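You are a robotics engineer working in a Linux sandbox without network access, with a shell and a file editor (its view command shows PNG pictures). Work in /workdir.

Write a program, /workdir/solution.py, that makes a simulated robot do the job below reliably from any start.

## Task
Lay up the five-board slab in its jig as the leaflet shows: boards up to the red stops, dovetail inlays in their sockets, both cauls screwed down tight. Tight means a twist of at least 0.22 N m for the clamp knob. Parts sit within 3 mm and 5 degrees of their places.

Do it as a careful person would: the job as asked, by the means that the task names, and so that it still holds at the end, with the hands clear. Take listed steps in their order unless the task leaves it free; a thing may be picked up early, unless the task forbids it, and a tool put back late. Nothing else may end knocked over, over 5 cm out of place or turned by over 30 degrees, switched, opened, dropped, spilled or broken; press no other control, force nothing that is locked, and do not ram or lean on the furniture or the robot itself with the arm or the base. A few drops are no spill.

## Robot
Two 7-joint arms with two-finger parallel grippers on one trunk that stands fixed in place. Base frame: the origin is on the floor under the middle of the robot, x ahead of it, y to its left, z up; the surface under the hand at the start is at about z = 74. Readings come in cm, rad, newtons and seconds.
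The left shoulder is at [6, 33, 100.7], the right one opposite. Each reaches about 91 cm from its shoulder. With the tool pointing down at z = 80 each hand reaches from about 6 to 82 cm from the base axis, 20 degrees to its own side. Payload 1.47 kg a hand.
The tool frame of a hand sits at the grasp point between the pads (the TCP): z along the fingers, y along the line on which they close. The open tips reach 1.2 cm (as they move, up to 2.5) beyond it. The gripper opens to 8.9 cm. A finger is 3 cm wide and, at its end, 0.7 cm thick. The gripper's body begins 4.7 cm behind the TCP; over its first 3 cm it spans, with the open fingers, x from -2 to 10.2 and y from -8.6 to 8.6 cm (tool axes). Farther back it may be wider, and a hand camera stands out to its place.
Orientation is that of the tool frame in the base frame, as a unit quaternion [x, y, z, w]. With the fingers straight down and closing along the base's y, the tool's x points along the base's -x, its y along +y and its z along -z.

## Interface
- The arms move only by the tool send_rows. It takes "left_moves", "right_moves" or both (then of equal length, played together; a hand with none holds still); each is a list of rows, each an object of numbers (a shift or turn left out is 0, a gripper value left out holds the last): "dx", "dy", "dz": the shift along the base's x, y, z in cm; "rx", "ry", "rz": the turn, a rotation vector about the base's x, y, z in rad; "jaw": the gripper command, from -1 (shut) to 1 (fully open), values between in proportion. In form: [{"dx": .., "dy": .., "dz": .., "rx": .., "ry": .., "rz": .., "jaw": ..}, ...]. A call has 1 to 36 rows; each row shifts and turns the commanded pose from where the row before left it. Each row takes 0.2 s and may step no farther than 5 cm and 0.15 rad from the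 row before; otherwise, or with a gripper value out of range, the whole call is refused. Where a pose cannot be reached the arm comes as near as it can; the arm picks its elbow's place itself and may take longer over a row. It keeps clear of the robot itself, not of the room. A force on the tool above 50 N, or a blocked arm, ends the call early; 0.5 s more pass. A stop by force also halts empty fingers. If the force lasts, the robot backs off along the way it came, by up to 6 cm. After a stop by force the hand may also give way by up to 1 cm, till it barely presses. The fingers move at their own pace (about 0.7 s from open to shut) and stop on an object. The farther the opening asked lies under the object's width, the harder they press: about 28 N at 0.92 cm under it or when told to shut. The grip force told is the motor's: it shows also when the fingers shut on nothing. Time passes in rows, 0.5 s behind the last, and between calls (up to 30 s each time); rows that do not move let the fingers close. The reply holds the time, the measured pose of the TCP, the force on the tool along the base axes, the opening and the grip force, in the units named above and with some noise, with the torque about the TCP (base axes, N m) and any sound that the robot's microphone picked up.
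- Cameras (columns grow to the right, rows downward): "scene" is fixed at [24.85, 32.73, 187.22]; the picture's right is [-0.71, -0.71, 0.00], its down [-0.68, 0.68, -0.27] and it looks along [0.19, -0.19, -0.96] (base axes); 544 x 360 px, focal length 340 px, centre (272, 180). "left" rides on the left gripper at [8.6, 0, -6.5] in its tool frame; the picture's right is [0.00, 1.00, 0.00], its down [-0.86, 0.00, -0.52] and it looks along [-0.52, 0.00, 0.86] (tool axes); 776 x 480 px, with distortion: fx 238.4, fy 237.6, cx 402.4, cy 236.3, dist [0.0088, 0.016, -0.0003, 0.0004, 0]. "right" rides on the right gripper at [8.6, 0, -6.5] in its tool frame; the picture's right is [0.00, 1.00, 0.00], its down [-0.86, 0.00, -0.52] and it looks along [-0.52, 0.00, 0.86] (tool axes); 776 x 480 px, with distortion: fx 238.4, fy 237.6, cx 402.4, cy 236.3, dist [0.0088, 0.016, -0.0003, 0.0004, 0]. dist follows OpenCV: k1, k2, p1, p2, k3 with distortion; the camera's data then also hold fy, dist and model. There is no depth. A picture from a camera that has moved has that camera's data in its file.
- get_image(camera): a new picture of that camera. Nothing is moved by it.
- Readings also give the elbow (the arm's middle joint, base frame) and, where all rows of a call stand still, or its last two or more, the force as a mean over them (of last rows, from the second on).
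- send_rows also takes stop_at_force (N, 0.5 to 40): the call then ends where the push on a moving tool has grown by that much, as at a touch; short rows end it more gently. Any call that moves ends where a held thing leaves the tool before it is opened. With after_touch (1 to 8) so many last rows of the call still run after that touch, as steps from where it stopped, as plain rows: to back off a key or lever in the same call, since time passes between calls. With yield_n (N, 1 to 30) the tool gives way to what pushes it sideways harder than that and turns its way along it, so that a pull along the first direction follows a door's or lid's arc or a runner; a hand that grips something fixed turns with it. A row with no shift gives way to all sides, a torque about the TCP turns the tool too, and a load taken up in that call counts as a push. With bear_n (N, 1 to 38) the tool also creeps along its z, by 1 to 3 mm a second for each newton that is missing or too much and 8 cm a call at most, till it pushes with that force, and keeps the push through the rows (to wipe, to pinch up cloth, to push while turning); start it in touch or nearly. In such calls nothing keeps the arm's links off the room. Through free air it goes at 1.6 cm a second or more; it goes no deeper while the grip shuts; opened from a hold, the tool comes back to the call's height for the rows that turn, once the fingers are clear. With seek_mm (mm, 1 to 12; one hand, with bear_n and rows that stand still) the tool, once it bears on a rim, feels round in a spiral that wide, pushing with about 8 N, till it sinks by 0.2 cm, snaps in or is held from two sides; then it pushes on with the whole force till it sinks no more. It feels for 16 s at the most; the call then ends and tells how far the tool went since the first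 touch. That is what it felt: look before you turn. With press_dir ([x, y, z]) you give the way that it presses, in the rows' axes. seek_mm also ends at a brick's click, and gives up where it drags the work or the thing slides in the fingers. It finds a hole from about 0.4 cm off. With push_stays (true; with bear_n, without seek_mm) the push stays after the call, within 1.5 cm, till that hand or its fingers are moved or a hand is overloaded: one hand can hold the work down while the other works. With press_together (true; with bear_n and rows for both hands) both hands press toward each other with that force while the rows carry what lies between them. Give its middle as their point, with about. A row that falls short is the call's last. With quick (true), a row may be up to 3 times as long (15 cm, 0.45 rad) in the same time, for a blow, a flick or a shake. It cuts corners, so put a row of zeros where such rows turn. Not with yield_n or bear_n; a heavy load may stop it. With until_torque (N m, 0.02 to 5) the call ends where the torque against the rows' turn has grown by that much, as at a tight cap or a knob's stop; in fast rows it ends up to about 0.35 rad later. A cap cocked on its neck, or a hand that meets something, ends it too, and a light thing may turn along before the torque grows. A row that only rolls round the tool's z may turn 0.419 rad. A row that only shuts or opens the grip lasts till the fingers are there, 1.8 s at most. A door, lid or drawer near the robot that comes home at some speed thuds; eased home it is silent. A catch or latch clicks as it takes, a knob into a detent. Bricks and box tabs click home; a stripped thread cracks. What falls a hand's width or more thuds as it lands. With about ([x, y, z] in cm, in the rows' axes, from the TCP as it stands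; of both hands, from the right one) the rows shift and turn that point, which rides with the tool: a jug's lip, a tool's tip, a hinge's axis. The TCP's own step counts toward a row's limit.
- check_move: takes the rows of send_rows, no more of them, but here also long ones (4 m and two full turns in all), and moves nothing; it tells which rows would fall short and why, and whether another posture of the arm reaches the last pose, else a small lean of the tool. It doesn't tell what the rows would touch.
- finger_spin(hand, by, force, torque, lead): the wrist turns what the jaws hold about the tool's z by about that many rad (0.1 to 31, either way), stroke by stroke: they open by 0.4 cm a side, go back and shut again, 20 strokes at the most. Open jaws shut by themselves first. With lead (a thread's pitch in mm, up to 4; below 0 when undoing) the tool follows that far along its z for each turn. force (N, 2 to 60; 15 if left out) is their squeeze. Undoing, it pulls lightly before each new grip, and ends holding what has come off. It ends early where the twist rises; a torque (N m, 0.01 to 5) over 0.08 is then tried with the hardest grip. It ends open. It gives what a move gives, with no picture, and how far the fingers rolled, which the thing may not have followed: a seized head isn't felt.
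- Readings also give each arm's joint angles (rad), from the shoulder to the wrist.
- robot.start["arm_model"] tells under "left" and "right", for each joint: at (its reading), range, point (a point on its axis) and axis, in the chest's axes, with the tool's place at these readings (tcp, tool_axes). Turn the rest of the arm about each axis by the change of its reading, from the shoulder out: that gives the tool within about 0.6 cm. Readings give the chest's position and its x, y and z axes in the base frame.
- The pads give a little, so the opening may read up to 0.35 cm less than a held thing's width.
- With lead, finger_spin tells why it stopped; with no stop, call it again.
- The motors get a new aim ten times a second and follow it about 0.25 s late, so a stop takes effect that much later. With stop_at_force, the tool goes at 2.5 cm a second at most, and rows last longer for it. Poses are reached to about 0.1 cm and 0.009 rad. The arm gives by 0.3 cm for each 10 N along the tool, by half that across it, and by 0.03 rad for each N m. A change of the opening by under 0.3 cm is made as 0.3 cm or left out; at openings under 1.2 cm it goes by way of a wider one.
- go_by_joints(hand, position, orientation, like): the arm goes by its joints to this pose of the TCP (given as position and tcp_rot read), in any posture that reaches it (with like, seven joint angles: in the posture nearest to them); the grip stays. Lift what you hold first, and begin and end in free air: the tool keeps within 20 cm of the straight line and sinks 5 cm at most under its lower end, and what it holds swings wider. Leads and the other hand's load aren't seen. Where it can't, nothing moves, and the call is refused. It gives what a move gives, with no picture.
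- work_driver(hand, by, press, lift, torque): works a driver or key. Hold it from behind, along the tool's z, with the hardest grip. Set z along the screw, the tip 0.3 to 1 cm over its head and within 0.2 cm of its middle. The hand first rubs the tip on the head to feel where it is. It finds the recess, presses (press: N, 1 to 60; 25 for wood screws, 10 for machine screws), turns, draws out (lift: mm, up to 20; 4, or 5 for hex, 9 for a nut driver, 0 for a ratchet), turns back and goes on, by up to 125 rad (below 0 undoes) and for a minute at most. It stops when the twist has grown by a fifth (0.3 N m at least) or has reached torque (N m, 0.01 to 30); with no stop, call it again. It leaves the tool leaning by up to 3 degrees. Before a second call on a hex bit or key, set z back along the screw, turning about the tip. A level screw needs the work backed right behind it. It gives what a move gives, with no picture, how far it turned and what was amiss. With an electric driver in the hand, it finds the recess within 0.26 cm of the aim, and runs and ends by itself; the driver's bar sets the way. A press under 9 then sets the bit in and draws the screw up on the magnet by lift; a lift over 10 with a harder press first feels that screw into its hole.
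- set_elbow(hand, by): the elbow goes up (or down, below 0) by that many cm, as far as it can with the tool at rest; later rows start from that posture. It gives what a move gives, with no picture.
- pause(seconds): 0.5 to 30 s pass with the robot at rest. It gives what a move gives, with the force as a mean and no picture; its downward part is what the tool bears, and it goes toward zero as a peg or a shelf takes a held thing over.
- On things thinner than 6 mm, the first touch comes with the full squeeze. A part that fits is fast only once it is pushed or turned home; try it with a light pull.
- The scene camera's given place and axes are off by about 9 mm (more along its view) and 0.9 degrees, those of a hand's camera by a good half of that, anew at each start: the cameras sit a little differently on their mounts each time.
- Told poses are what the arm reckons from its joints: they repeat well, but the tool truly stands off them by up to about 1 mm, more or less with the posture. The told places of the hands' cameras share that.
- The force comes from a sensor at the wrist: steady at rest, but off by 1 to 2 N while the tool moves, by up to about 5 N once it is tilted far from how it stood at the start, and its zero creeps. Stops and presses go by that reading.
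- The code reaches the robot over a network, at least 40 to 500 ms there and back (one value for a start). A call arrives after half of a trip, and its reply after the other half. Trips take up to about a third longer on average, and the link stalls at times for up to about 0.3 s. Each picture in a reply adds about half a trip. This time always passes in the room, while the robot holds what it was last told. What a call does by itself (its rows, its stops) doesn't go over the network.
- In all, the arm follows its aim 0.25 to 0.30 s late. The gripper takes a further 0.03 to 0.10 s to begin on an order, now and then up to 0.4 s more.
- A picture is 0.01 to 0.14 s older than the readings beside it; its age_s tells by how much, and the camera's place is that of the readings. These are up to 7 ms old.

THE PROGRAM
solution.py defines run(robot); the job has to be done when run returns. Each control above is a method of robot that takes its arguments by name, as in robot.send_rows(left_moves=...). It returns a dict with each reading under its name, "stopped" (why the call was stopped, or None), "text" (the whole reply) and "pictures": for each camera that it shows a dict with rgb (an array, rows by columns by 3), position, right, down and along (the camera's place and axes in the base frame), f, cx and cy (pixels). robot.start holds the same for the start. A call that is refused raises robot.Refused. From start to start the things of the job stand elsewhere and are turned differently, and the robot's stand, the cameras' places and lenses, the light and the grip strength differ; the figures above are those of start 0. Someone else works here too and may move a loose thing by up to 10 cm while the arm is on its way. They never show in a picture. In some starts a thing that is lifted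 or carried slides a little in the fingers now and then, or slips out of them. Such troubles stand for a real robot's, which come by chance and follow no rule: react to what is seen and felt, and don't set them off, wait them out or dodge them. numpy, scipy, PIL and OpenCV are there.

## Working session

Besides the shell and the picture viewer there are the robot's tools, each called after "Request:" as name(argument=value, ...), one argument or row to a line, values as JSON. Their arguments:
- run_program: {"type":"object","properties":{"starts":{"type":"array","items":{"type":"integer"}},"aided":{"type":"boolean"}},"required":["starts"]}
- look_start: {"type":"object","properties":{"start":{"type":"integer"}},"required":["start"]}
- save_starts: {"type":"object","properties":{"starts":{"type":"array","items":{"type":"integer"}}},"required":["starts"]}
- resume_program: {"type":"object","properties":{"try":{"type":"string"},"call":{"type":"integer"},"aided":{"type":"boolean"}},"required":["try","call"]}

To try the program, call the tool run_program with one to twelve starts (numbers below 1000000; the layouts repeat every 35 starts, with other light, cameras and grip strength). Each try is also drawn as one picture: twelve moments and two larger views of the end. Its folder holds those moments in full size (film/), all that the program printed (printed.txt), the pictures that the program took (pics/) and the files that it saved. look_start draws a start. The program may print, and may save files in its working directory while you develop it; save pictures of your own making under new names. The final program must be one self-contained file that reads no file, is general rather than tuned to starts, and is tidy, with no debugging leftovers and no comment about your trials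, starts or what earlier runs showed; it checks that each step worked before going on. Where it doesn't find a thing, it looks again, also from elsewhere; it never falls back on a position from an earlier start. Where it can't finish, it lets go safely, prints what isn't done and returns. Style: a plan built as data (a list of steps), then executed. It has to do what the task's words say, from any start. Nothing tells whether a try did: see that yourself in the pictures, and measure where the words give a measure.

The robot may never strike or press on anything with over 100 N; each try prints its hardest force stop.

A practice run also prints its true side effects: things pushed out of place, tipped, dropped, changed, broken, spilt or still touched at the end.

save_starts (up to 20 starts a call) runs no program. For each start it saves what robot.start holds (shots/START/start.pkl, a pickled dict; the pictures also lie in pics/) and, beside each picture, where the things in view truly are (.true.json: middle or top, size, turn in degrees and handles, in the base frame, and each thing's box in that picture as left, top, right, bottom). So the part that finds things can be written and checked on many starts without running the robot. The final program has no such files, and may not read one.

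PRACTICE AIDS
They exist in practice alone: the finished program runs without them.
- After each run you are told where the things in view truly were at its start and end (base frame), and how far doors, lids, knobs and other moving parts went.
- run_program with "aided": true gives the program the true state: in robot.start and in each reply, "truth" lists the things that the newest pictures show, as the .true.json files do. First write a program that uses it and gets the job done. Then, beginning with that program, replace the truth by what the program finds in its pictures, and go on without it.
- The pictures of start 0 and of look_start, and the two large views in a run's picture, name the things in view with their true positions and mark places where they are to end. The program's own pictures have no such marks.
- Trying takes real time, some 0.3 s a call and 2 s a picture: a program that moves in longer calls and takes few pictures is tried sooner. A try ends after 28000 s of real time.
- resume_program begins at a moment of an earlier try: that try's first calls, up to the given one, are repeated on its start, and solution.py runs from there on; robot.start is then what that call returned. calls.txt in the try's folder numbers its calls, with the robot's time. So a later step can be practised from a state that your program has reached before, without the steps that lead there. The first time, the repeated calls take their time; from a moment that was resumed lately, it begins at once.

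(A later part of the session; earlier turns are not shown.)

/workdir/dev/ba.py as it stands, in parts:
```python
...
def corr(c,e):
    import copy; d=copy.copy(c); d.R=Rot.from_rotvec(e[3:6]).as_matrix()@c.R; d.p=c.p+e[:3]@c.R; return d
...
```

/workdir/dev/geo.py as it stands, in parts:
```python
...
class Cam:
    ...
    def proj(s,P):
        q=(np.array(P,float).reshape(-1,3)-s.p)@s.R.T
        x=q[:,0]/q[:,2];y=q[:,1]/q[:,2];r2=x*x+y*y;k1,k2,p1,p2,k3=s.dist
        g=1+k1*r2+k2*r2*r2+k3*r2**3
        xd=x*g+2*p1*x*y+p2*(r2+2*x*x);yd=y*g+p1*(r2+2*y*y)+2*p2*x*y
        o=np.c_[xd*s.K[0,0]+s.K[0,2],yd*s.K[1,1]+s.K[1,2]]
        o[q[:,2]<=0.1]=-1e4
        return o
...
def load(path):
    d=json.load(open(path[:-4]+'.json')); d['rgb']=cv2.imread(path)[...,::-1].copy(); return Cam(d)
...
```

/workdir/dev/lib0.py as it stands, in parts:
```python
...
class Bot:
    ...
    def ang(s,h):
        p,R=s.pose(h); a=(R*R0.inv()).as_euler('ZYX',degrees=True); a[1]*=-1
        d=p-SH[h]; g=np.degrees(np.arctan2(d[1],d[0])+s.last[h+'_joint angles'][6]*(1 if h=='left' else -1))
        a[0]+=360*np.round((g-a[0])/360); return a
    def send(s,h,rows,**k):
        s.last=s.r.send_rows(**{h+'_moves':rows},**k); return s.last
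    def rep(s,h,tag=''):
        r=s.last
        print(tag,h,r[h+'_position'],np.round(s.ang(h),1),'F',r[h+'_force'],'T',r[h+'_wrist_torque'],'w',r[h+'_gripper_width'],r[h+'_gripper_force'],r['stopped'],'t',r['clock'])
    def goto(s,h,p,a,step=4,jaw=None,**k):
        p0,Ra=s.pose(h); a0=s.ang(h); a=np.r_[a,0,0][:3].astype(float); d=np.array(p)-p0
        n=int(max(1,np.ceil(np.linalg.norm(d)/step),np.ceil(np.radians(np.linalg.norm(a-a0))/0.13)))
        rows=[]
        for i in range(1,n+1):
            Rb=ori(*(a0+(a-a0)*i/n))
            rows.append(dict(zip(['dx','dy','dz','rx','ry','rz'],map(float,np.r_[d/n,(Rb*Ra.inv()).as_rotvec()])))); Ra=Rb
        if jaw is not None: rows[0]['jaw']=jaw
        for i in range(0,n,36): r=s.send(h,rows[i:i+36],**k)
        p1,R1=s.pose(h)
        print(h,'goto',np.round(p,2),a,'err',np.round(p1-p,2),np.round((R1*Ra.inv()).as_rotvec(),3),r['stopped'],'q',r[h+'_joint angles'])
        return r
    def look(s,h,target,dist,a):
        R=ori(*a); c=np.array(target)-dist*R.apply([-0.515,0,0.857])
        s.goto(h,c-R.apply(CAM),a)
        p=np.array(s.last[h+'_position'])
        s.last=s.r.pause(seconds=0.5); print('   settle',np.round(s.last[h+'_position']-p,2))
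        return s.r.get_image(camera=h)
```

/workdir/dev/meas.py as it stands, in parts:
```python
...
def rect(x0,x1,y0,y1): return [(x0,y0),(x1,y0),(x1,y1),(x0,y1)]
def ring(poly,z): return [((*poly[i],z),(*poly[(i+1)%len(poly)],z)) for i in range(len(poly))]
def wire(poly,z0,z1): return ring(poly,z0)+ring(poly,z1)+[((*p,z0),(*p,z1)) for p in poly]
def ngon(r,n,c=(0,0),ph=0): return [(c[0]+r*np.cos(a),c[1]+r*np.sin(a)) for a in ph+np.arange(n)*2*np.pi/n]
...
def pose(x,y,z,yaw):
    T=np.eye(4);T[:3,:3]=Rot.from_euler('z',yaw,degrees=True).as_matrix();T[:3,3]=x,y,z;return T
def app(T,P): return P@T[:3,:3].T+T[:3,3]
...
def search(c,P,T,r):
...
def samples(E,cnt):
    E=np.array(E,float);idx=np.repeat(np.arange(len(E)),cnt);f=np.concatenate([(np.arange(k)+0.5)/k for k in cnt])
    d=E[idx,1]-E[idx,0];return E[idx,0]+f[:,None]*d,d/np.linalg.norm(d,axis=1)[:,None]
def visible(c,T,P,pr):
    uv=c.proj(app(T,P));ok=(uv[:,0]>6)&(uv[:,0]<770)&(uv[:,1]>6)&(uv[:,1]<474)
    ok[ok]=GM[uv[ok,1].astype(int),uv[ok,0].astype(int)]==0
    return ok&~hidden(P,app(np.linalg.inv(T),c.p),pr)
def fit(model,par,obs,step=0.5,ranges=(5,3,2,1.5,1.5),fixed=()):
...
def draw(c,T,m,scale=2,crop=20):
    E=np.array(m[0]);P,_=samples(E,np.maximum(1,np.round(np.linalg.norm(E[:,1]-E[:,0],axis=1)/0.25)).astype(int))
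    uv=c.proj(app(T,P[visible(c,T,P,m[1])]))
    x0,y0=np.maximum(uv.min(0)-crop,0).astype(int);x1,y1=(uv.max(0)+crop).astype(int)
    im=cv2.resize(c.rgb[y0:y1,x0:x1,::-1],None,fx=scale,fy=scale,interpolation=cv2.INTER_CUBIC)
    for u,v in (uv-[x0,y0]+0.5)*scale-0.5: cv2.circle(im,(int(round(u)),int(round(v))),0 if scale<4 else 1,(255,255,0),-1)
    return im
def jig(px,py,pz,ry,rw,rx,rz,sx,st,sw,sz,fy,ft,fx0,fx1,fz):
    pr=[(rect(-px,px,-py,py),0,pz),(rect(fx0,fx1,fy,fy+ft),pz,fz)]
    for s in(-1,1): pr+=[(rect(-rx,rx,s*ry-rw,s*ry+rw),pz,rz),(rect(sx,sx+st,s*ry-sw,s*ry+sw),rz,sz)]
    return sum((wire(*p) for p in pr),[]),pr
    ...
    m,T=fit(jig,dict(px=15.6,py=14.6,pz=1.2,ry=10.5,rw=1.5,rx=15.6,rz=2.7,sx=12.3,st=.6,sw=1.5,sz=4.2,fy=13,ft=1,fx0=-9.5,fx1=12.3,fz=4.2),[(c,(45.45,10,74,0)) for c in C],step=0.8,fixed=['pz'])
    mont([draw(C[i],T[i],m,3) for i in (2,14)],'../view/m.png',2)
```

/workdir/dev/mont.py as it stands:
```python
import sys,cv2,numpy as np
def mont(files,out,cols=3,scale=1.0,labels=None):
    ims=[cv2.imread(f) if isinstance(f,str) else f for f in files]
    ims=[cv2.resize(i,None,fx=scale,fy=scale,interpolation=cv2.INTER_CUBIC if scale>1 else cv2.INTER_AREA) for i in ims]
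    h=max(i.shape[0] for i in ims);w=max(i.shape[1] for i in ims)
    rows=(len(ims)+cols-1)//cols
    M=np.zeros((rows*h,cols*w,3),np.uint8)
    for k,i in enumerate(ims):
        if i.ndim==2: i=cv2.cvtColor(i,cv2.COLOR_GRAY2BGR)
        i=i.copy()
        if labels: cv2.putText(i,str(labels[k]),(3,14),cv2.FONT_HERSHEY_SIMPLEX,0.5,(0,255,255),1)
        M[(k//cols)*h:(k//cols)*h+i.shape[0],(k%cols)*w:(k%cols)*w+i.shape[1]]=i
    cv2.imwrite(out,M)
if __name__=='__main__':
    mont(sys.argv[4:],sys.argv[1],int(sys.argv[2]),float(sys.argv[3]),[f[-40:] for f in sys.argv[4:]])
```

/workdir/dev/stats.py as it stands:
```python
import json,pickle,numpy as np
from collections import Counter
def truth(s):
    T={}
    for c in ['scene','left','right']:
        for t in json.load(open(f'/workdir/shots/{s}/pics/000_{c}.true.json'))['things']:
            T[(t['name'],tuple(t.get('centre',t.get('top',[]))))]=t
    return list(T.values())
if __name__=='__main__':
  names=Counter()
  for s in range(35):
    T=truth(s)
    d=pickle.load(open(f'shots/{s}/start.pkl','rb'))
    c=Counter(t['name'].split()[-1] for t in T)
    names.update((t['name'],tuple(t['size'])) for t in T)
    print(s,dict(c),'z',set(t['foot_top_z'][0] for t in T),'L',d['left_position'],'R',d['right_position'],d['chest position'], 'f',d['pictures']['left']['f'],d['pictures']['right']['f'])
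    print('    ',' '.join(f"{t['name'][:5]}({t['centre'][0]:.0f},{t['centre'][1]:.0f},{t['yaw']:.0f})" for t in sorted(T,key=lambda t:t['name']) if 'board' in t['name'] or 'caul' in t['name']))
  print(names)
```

View /workdir/view/m.png

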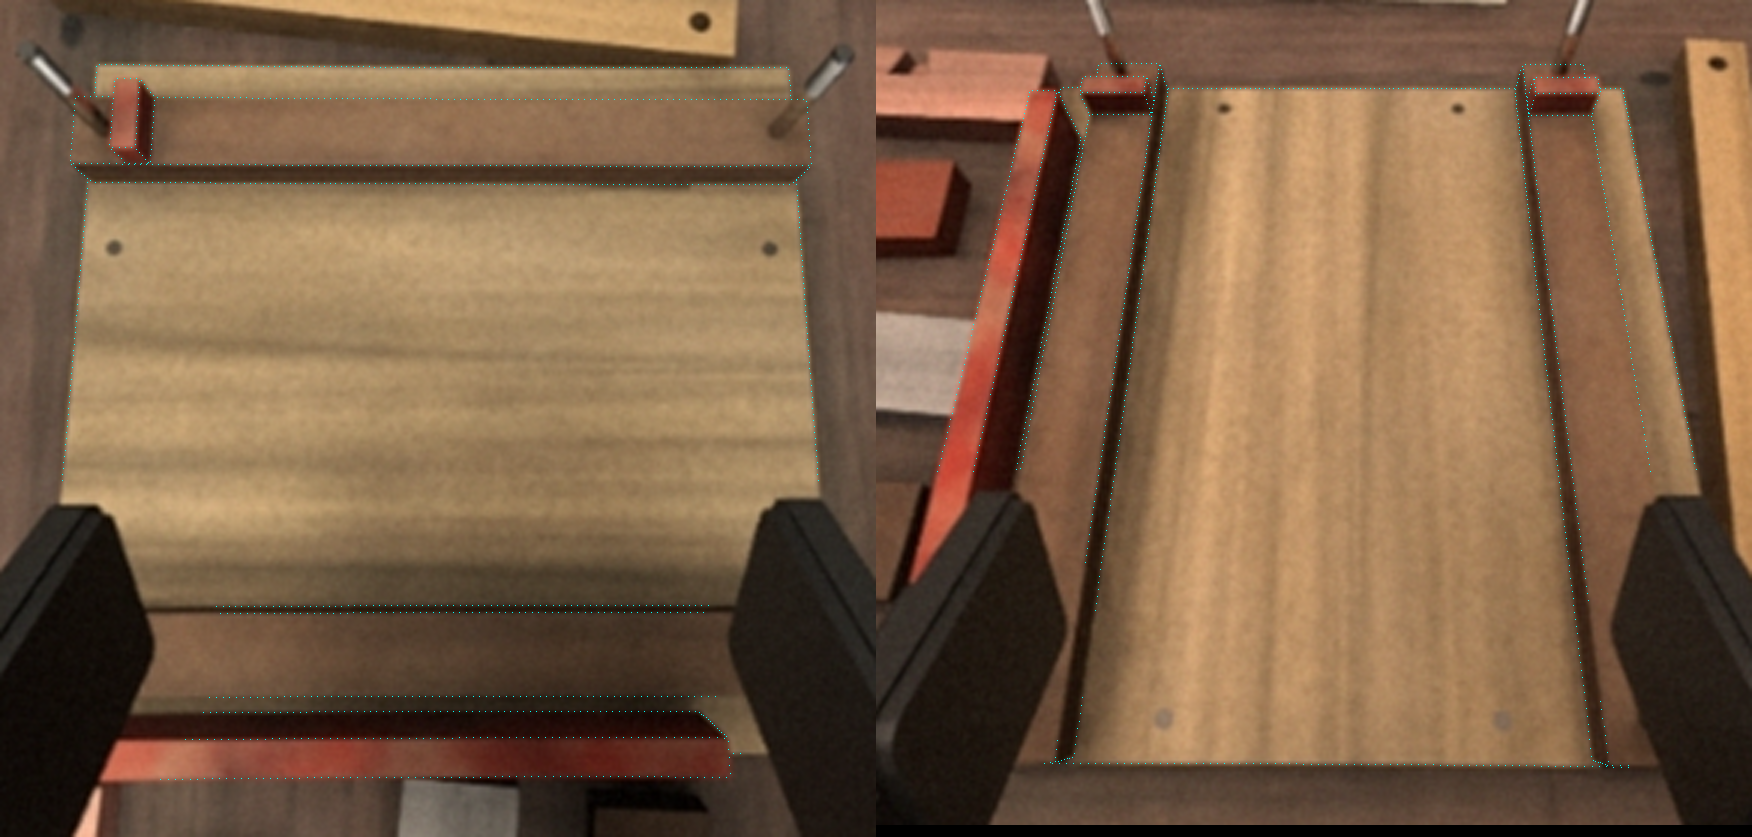

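```bash
cd /workdir/dev; export OMP_NUM_THREADS=1 OPENBLAS_NUM_THREADS=1; cat > meas2.py <<'E'
from meas import *
C=L[1:10]+R[1:8]+[L[12],L[14],L[16],R[13]]
m,T=fit(jig,dict(px=15.6,py=14.6,pz=1.2,ry=10.5,rw=1.5,rx=15.6,rz=3,sx=12.1,st=1,sw=1.5,sz=4.4,fy=13,ft=1.2,fx0=-10,fx1=12.2,fz=4.4),[(c,(45.47,10.03,74,0.1)) for c in C],step=0.8,fixed=['pz'],ranges=(3,2,1.5))
# boards in the jig's axes (x across, y along)
def board(w=2.2,l=13,sd=1.85,so=0.55,si=1.05,dep=1.2,**k):
    far=sorted(v for a,v in k.items() if a[0]=='f');near=sorted((v for a,v in k.items() if a[0]=='n'),reverse=True)
    poly=[(w,-l)]
    for y in far: poly+=[(w,y-so),(w-sd,y-si),(w-sd,y+si),(w,y+so)]
    poly+=[(w,l),(-w,l)]
    for y in near: poly+=[(-w,y+so),(-w+sd,y+si),(-w+sd,y-si),(-w,y-so)]
    poly+=[(-w,-l)]
    pr=[(rect(-w,w,-l,l),0,2-dep),(rect(-w+sd,w-sd,-l,l),0,2)];E=ring(poly,2)+ring(rect(-w,w,-l,l),0)
    for s,ys in((1,far),(-1,near[::-1])):
        lo=[(-l,-l)]+[(y+so,y+si) for y in ys];hi=[(y-so,y-si) for y in ys]+[(l,l)]
        for a,b in zip(lo,hi): pr.append(([(s*w,a[0]),(s*w,b[0]),(s*(w-sd),b[1]),(s*(w-sd),a[1])],0,2))
        for y in ys: E+=ring([(s*w,y-so),(s*(w-sd),y-si),(s*(w-sd),y+si),(s*w,y+so)],2-dep)
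    return E,pr
C=L[10:15]+[L[17]]
ims=[]
for nm,ps,k in [('brown',(38,39.3,74,-2),dict(n1=4.5,n2=-5)),('red',(53.2,41.5,74,181),dict(f1=4.5,f2=-5,n1=-1.2)),('cream',(30,38.7,74,-7),dict(f1=-1.2,n1=2.1,n2=-6.1)),('pink',(60.9,38.3,74,-3),dict(f1=2.1,f2=-6.1,n1=6.1,n2=-2.9)),('grey',(45.8,38.3,74,-5),dict(f1=6.1,f2=-2.9))]:
    print(nm);m,T=fit(board,dict(w=2.2,l=13,sd=1.85,so=.55,si=1.05,dep=1.1,**k),[(c,ps) for c in C],step=0.3)
ims.append(draw(C[3],T[3],m,3))
def inlay(l,w,n,h):
    poly=[(l,-w),(l,w),(0,n),(-l,w),(-l,-w),(0,-n)]
    return wire(poly,0,h),[([(s*l,-w),(s*l,w),(0,n),(0,-n)],0,h) for s in(1,-1)]
C=R[8:14]
obs=[(c,(x,y,74,a+90)) for x,y,a in [(46.6,-24,69),(54.8,-24.9,22),(57.3,-30.7,9),(31.8,-22.6,-141)] for c in C]
m,T=fit(inlay,dict(l=1.8,w=1,n=.5,h=2.4),obs,step=0.25,ranges=(4,3,2,1.5));ims.append(draw(obs[6][0],T[6],m,4))
def knob(r,h,rh): return wire(ngon(r,8,ph=np.pi/8),0,h)+ring(ngon(rh,12),h),[(ngon(r,8,ph=np.pi/8),0,h)]
for ph in (0,22.5):
  obs=[(c,(x,y,74,a+ph)) for x,y,a in [(33.7,-28.9,-156),(49.5,-39.2,98)] for c in C]
  m,T=fit(knob,dict(r=1.8,h=2.1,rh=.42),obs,step=0.25,ranges=(4,3,2,1.5));ims.append(draw(obs[6][0],T[6],m,4)*2)
def caul(l,w,hx,rh): return wire(rect(-l,l,-w,w),0,2)+ring(ngon(rh,12,(hx,0)),2)+ring(ngon(rh,12,(-hx,0)),2),[(rect(-l,l,-w,w),0,2)]
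m,T=fit(caul,dict(l=15.6,w=1.5,hx=14.2,rh=.5),[(c,(45.5,-15.7,74,0)) for c in C],step=0.3)
mont(ims,'../view/m.png',2)
# studs seen in the upright plane through a rail's middle
ims=[]
for c,y,x in [(R[13],-0.5,31.3),(R[13],-0.5,59.7),(L[17],20.5,31.3),(L[16],-0.5,31.3),(L[2],-0.5,31.3),(L[2],-.5,59.7)]:
    t=c.rect([x-2,y,86],[.015,0,0],[0,0,-.015],266,666)[...,::-1].copy()
    for z in range(77,87): v=int((86-z)/.015);cv2.line(t,(0,v),(60,v),(0,255,255),1);cv2.putText(t,str(z),(5,v-3),0,.45,(0,255,255))
    for k in (-.5,0,.5): u=int((2+k)/.015);cv2.line(t,(u,0),(u,40),(0,255,255),1)
    ims.append(t)
mont(ims,'../view/a.png',6)
E
time python3 meas2.py
```

```text
{'px': 15.541, 'py': 14.567, 'ry': 10.493, 'rw': 1.495, 'rx': 15.348, 'rz': 2.951, 'sx': 12.076, 'st': 0.996, 'sw': 1.475, 'sz': 4.316, 'fy': 13.008, 'ft': 1.267, 'fx0': -10.141, 'fx1': 12.147, 'fz': 4.328} med 0.131 n 6981 mean pose corr [-0.     0.008  0.002 -0.     0.    -0.   ] sd [0.067 0.03  0.059 0.001 0.    0.002]
brown
{'w': 2.142, 'l': 12.908, 'sd': 1.799, 'so': 0.569, 'si': 1.053, 'dep': 0.967, 'n1': 4.401, 'n2': -5.154} med 0.212 n 1237 mean pose corr [-0.051 -0.019 -0.002 -0.    -0.    -0.001] sd [0.045 0.043 0.018 0.    0.001 0.001]
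red
{'w': 2.16, 'l': 12.904, 'sd': 1.825, 'so': 0.569, 'si': 1.054, 'dep': 0.99, 'f1': 4.354, 'f2': -5.189, 'n1': -1.408} med 0.173 n 1424 mean pose corr [ 0.093 -0.005 -0.003  0.     0.     0.003] sd [0.086 0.045 0.011 0.    0.001 0.002]
cream
{'w': 2.188, 'l': 12.934, 'sd': 1.839, 'so': 0.552, 'si': 1.051, 'dep': 0.986, 'f1': -1.377, 'n1': 2.01, 'n2': -6.16} med 0.069 n 961 mean pose corr [ 0.008  0.    -0.002 -0.     0.    -0.002] sd [0.028 0.044 0.013 0.001 0.    0.006]
pink
{'w': 2.168, 'l': 12.914, 'sd': 1.832, 'so': 0.565, 'si': 1.053, 'dep': 0.985, 'f1': 2.009, 'f2': -6.136, 'n1': 5.987, 'n2': -2.949} med 0.133 n 1329 mean pose corr [-0.072  0.038 -0.01  -0.    -0.     0.009] sd [0.044 0.045 0.016 0.    0.    0.002]
grey
{'w': 2.178, 'l': 12.935, 'sd': 1.833, 'so': 0.563, 'si': 1.059, 'dep': 0.996, 'f1': 5.981, 'f2': -2.964} med 0.096 n 1300 mean pose corr [-0.033  0.021 -0.005 -0.    -0.     0.002] sd [0.038 0.048 0.034 0.    0.    0.001]
{'l': 1.797, 'w': 1.006, 'n': 0.491, 'h': 2.163} med 0.174 n 1685 mean pose corr [ 0.004  0.032  0.    -0.     0.    -0.001] sd [0.053 0.058 0.007 0.    0.    0.007]
{'r': 1.801, 'h': 1.943, 'rh': 0.432} med 0.369 n 683 mean pose corr [-0.007  0.04   0.001 -0.     0.     0.002] sd [0.078 0.072 0.003 0.    0.    0.016]
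{'r': 1.806, 'h': 1.937, 'rh': 0.434} med 0.145 n 729 mean pose corr [ 0.005  0.014  0.001  0.    -0.     0.005] sd [0.068 0.062 0.004 0.    0.    0.004]
{'l': 15.45, 'w': 1.477, 'hx': 13.885, 'rh': 0.493} med 0.09 n 1439 mean pose corr [-0.094  0.003 -0.011  0.     0.    -0.001] sd [0.041 0.04  0.033 0.    0.    0.002]
real	0m41.124s
user	0m40.903s
sys	0m0.192s
```

View /workdir/view/m.png

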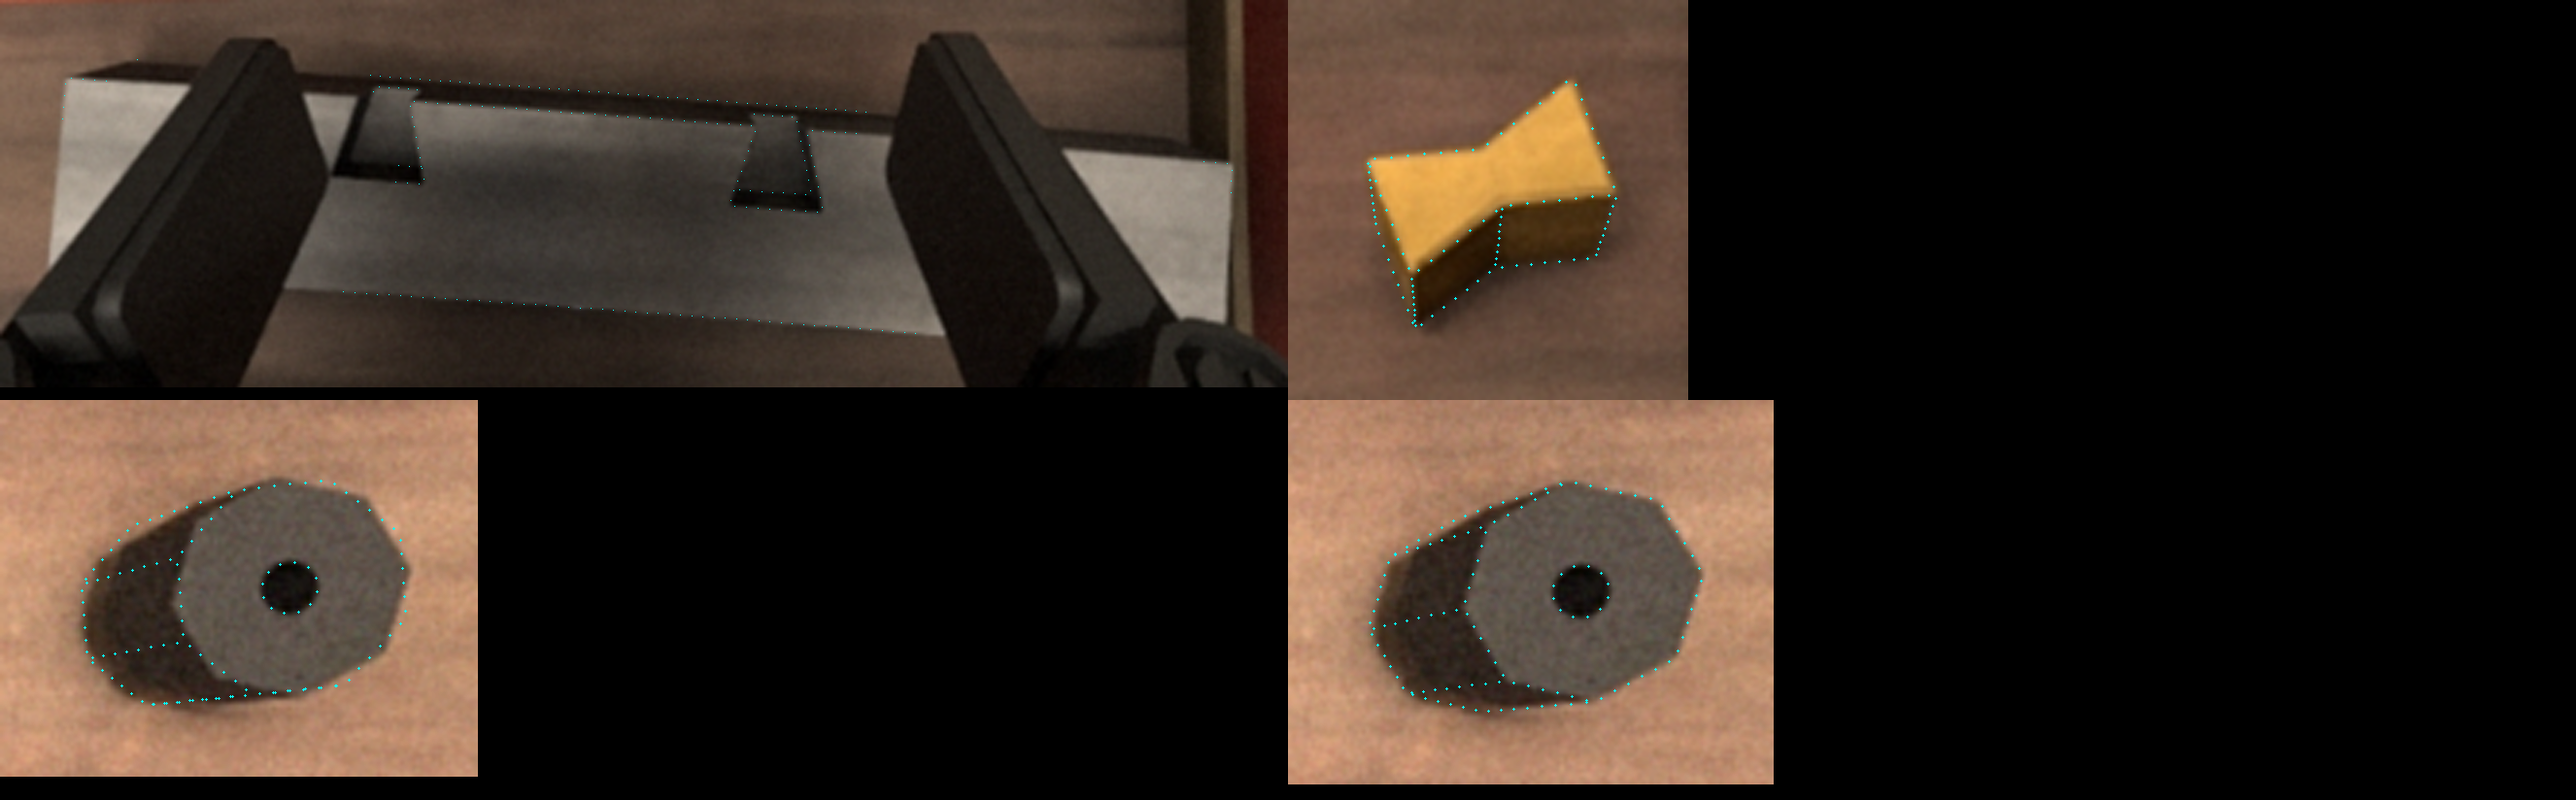

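View /workdir/view/a.png

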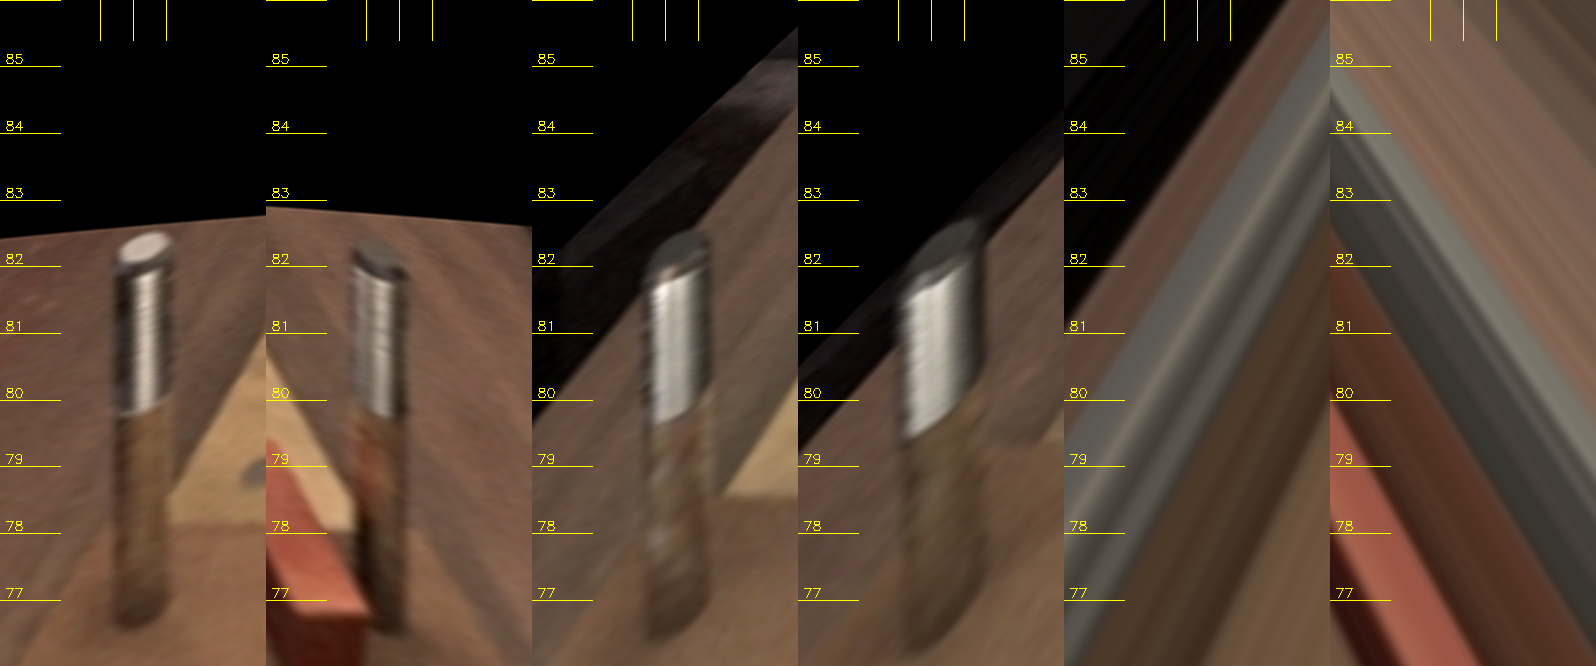

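```bash
cd /workdir/dev; export OMP_NUM_THREADS=1 OPENBLAS_NUM_THREADS=1; cat > meas3.py <<'E'
from meas import *
import copy
for s in (0,1,2,3,20):
    d=pickle.load(open(f'../shots/{s}/start.pkl','rb'))['pictures']
    print([(k,v['f'],v.get('fy'),v['cx'],v['cy'],list(map(float,v.get('dist',[])))) for k,v in d.items() if k!='right'])
_,_,L0,R0,eL,eR=pickle.load(open('cal0.pkl','rb'))
par=dict(px=15.55,py=14.57,pz=1.2,ry=10.5,rw=1.5,rx=15.35,rz=3,sx=12.1,st=1,sw=1.5,sz=4.4,fy=13,ft=1.25,fx0=-10.1,fx1=12.15,fz=4.4)
keys=[k for k in par if k not in('pz','ry')]
for C,e in ((L0[1:10]+[L0[12],L0[14],L0[15],L0[16]],eL),(R0[1:8]+[R0[13]],eR)):
  for intr in (1e-6,1):
    n=len(C);x=np.r_[e,np.zeros(6),45.47,10.03,74,0.1,np.zeros(6*n),[par[k] for k in keys]];x0=x.copy()
    sig=np.r_[1,1,1,.03,.03,.03,np.array([5,5,5,5,.02,.02])*intr,1,1,1,1,np.tile([.03,.03,.03,.001,.001,.001],n),np.ones(len(keys))*.2]
    mk=lambda x:jig(**{**par,**dict(zip(keys,x[16+6*n:]))})
    def cam(x,i):
        c=corr(corr(C[i],x[:6]),x[16+6*i:22+6*i]);c.K=c.K+[[x[6],0,x[8]],[0,x[7],x[9]],[0,0,0]];c.dist=c.dist+[x[10],x[11],0,0,0];return c
    E=np.array(mk(x)[0]);cnt=np.maximum(1,np.round(np.linalg.norm(E[:,1]-E[:,0],axis=1)/0.8)).astype(int)
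    for r in (3,1.5):
        E,pr=mk(x);P,Tn=samples(E,cnt);M=[];T=pose(*x[12:16])
        for i in range(n):
            c=cam(x,i);v=np.flatnonzero(visible(c,T,P,pr));m,nn,ok=search(c,app(T,P[v]),Tn[v]@T[:3,:3].T,r);M.append((i,v[ok],m[ok],nn[ok]))
        def res(x):
            P=app(pose(*x[12:16]),samples(mk(x)[0],cnt)[0])
            e=np.concatenate([((cam(x,i).proj(P[v])-m)*nn).sum(1) for i,v,m,nn in M]);s=r/5
            return np.r_[np.sign(e)*s*np.sqrt(np.log1p((e/s)**2))/0.4,(x-x0)/sig]
        s=least_squares(res,x,x_scale=sig,max_nfev=12);x=s.x
    np.set_printoptions(suppress=True,linewidth=200)
    print('cost',round(s.cost,1),'he',x[:6].round(4),'intr',x[6:12].round(4),'jig',x[12:16].round(3),'sd',x[16:16+6*n].reshape(-1,6).std(0).round(4))
    print('   ',dict(zip(keys,map(float,x[16+6*n:].round(3)))))
E
time python3 meas3.py
```

```text
[('scene', 339.5, None, 272.0, 180.0, []), ('left', 238.4, 237.6, 402.4, 236.3, [0.0088, 0.016, -0.0003, 0.0004, 0.0])]
[('scene', 372.0, None, 272.0, 180.0, []), ('left', 238.4, 237.6, 402.4, 236.3, [0.0088, 0.016, -0.0003, 0.0004, 0.0])]
[('scene', 395.5, None, 272.0, 180.0, []), ('left', 238.4, 237.6, 402.4, 236.3, [0.0088, 0.016, -0.0003, 0.0004, 0.0])]
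[('scene', 384.0, None, 272.0, 180.0, []), ('left', 238.4, 237.6, 402.4, 236.3, [0.0088, 0.016, -0.0003, 0.0004, 0.0])]
[('scene', 341.2, None, 272.0, 180.0, []), ('left', 238.4, 237.6, 402.4, 236.3, [0.0088, 0.016, -0.0003, 0.0004, 0.0])]
cost 485.5 he [ 0.4178  0.6603  0.4867 -0.0001 -0.0075 -0.0077] intr [ 0. -0. -0. -0. -0. -0.] jig [45.508 10.053 74.058  0.108] sd [0.018  0.0135 0.0191 0.0006 0.0006 0.0004]
    {'px': 15.544, 'py': 14.57, 'rw': 1.497, 'rx': 15.357, 'rz': 2.941, 'sx': 12.079, 'st': 0.989, 'sw': 1.479, 'sz': 4.317, 'fy': 13.016, 'ft': 1.262, 'fx0': -10.15, 'fx1': 12.153, 'fz': 4.326}
cost 473.7 he [ 0.3999  0.6244  0.5242 -0.0004 -0.0074 -0.0078] intr [-0.0581 -0.0877 -0.1759 -0.408  -0.0011  0.0002] jig [45.512 10.054 74.038  0.098] sd [0.0173 0.0108 0.0198 0.0005 0.0006 0.0004]
    {'px': 15.546, 'py': 14.571, 'rw': 1.498, 'rx': 15.36, 'rz': 2.94, 'sx': 12.084, 'st': 0.989, 'sw': 1.481, 'sz': 4.315, 'fy': 13.017, 'ft': 1.263, 'fx0': -10.15, 'fx1': 12.156, 'fz': 4.324}
cost 379.0 he [ 0.1588  0.4808 -0.1601  0.0054 -0.0016  0.0013] intr [-0.  0. -0. -0. -0. -0.] jig [45.427 10.035 73.971  0.032] sd [0.0084 0.009  0.0104 0.0011 0.0007 0.0004]
    {'px': 15.552, 'py': 14.57, 'rw': 1.495, 'rx': 15.352, 'rz': 2.937, 'sx': 12.097, 'st': 1.017, 'sw': 1.47, 'sz': 4.281, 'fy': 13.016, 'ft': 1.28, 'fx0': -10.15, 'fx1': 12.162, 'fz': 4.315}
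cost 374.9 he [ 0.1328  0.4585 -0.2084  0.0059 -0.0011  0.001 ] intr [ 0.3962  0.5053 -0.3448 -0.0451 -0.0024  0.0002] jig [45.431 10.035 73.985  0.02 ] sd [0.0079 0.008  0.0094 0.001  0.0007 0.0004]
    {'px': 15.554, 'py': 14.571, 'rw': 1.496, 'rx': 15.357, 'rz': 2.939, 'sx': 12.1, 'st': 1.02, 'sw': 1.472, 'sz': 4.28, 'fy': 13.015, 'ft': 1.282, 'fx0': -10.152, 'fx1': 12.171, 'fz': 4.322}
real	0m13.140s
user	0m12.862s
sys	0m0.184s
```

```bash
cd /workdir/dev
cat > col.py <<'E'
from geo import *
from stats import truth
from mont import mont
from collections import defaultdict
D=defaultdict(list);ims=[]
for s in range(35):
    T=truth(s)
    for h in('left','right'):
        c=load(f'../shots/{s}/pics/000_{h}.png')
        if h=='left' and s%2: ims.append(c.rgb[::-1,::-1,::-1])
        def samp(P):
            uv=c.proj(P);ok=(uv[:,0]>8)&(uv[:,0]<768)&(uv[:,1]>8)&((uv[:,1]<265)|((abs(uv[:,0]-395)<75)&(uv[:,1]<400)))
            return c.rgb[uv[ok,1].astype(int),uv[ok,0].astype(int)].astype(float)
        cx=[t['centre'][0] for t in T if 'cream' in t['name']][0]
        g=np.mgrid[cx:cx+40:1,-45:60:1].reshape(2,-1).T;tb=np.median(samp(np.c_[g,np.full(len(g),74)]),0)
        f=lambda v:np.array([np.log(v[0]/v[1]),np.log(v[1]/v[2]),np.log(v.mean())])
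        px=samp(np.c_[g,np.full(len(g),74)])+1;F=np.c_[np.log(px[:,0]/px[:,1]),np.log(px[:,1]/px[:,2]),np.log(px.mean(1))]
        m=np.median(F,0)
        for _ in range(8): w=np.exp(-0.5*(((F-m)/[.05,.05,.3])**2).sum(1));m=w@F/w.sum()
        D['table'].append(m)
        for t in T:
            if 'knob' in t['name'] or 'inlay' in t['name']:
                g=np.mgrid[-2:2:.2,-2:2:.2].reshape(2,-1).T;v=samp(np.c_[g+t['centre'][:2],np.full(len(g),76)])
                if len(v)<400: continue
                v=v[np.argsort(-(v[:,0]-v[:,2]))[:40]] if 'inlay' in t['name'] else v[np.argsort((v[:,0]+20)/(v[:,2]+10))[:80]]
            else:
                a=np.radians(t['yaw']+(90 if 'caul' in t['name'] else 0));k=np.arange(-10,10,.5)
                v=samp(np.c_[t['centre'][0]+k*np.cos(a),t['centre'][1]+k*np.sin(a),np.full(len(k),76)])
            if len(v)>15: D[t['name']].append(f(np.median(v,0)+1)-m)
for k,v in D.items():
    v=np.array(v);print(k,len(v),*[np.percentile(v[:,i],[0,5,50,95,100]).round(2) for i in range(3)])
mont(ims[:16],'../view/m.png',4,0.5)
E
python3 col.py
```

```text
table 70 [0.1  0.14 0.2  0.25 0.29] [0.06 0.08 0.12 0.18 0.26] [4.15 4.37 4.55 4.79 5.14]
grey slab board 50 [-0.17 -0.17 -0.16 -0.15 -0.15] [-0.11 -0.11 -0.1  -0.09 -0.08] [0.27 0.44 0.61 0.74 0.82]
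pink slab board 14 [0.06 0.07 0.09 0.11 0.11] [-0.02 -0.01 -0.    0.01  0.01] [0.41 0.49 0.59 0.7  0.71]
cream slab board 41 [-0.21 -0.18 -0.11 -0.08 -0.07] [0.01 0.03 0.08 0.09 0.11] [0.59 0.69 0.78 0.87 0.92]
dovetail inlay 253 [-0.13 -0.03  0.02  0.04  0.09] [0.37 0.44 0.55 0.61 0.71] [-0.28  0.32  0.5   0.65  0.76]
red slab board 30 [0.38 0.39 0.41 0.43 0.44] [0.09 0.1  0.11 0.12 0.13] [0.13 0.15 0.22 0.35 0.37]
brown slab board 55 [0.06 0.06 0.08 0.1  0.11] [0.06 0.06 0.08 0.1  0.1 ] [-0.33 -0.22 -0.03  0.08  0.1 ]
clamping caul 124 [-0.08 -0.01  0.01  0.03  0.26] [0.08 0.18 0.21 0.23 0.41] [-1.06  0.37  0.54  0.67  0.73]
clamp knob 67 [-0.23 -0.21 -0.19 -0.17 -0.16] [-0.26 -0.14 -0.12 -0.1  -0.1 ] [-1.11 -0.79 -0.45 -0.12 -0.03]
```

View /workdir/view/m.png

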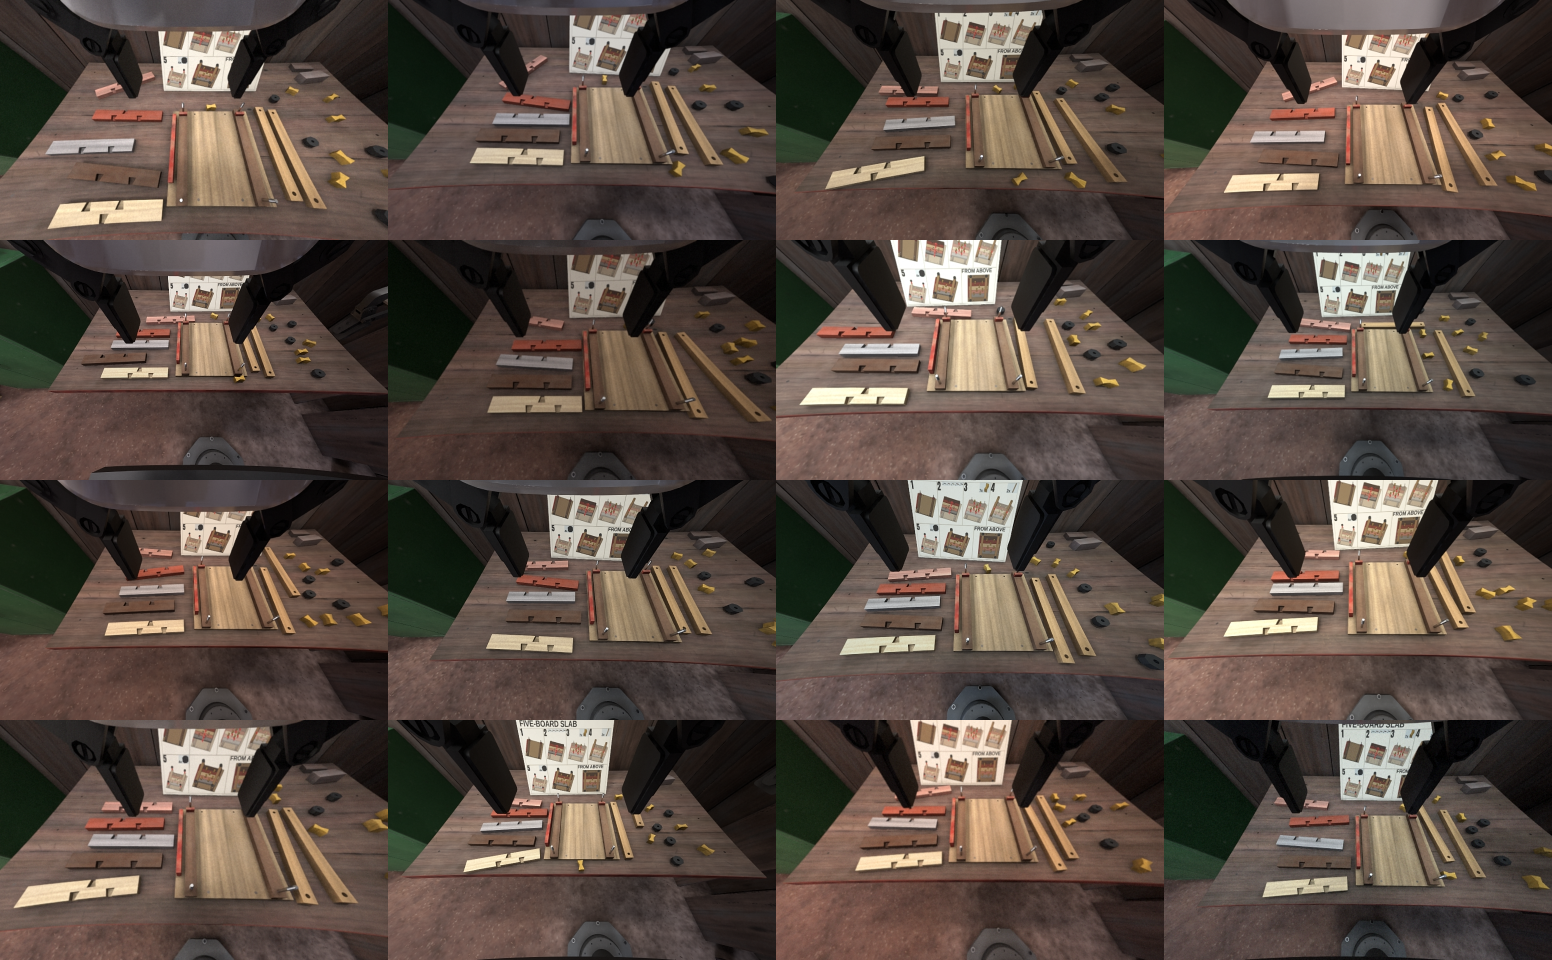

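```bash
cd /workdir; sed -i "s/^        return r$/        assert k or np.linalg.norm(p1-p)<1\n        return r/; s/^        print(h,'goto'/        if np.linalg.norm(p1-p)>0.5: print(h,'goto'/; s/r\['stopped'\],'t'/str(r['stopped'])[:40],'t'/" dev/lib0.py
cat dev/lib0.py - > solution.py <<'E'
def run(robot):
    b=Bot(robot)
    b.goto('left',[45,40,104],[-90])
    b.goto('right',[45,-10,100],[90])
    b.goto('right',[45,9.5,90],[0])
    h='right'
    def show(tag): print(tag,b.last[h+'_position'],np.round(b.ang(h),2),b.last['clock'])
    show('at')
    b.send(h,[{}]);show('zero')
    b.send(h,[{}]*3);show('zero')
    for k,v in (('dx',.03),('dx',-.03),('dy',.03),('dy',-.03),('rz',.002),('rz',-.002)):
        for i in range(4): b.send(h,[{k:v}]);show((k,v))
    for p,a in (([50,5,88],[40]),([42,12,86],[-40]),([48,9,86],[0])):
        for i in range(4): b.goto(h,p,a);show((p,a))
    r=robot.check_move(right_moves=[{'dx':10},{'dx':40}]);print(r)
    r=robot.check_move(right_moves=[{'dx':3},{'rz':1}]);print(r)
    r=robot.check_move(right_moves=[{'rz':-1.5},{'rz':-1.5}]);print(r)
    b.goto('right',[48,9.5,79.5],(0,0))
    for j in (1,0.6,0.3,0,-0.2,-0.35,-0.55,-1):
        b.send('right',[{'jaw':j}])
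        b.goto('right',[48,9.5,78.2],(0,0))
        b.send('right',[{'dz':-0.1}]*30,stop_at_force=3)
        b.last=robot.pause(seconds=0.5); b.rep('right','   ')
        if j==-1:
            for i in range(3): b.send('right',[{'dz':-0.1},{},{}]); b.rep('right','  down')
        robot.get_image(camera='right')
        b.goto('right',[48,9.5,79.5],(0,0))
    b.goto('right',[45,9.5,96],(0,0))
    b.goto('right',[50,-12,96],(0,0))
    b.look('left',[50,-12,104],34,(-90,105))
    b.goto('right',[50,-12,96],(-90,0))
    robot.get_image(camera='left')
    for j in (0.2,1):
        b.send('right',[{'jaw':j}]); robot.get_image(camera='left')
    for by in (-5,10):
        b.last=robot.set_elbow(hand='right',by=by);print(b.last['text'][:150],b.last['right_joint angles'],b.last['right_elbow'])
    b.last=robot.finger_spin(hand='right',by=3,lead=1.25,torque=0.25);print(b.last['text'].split('clock')[0],{k:v for k,v in b.last.items() if k!='text' and 'left' not in k})
E
```

```text
(no output)
```

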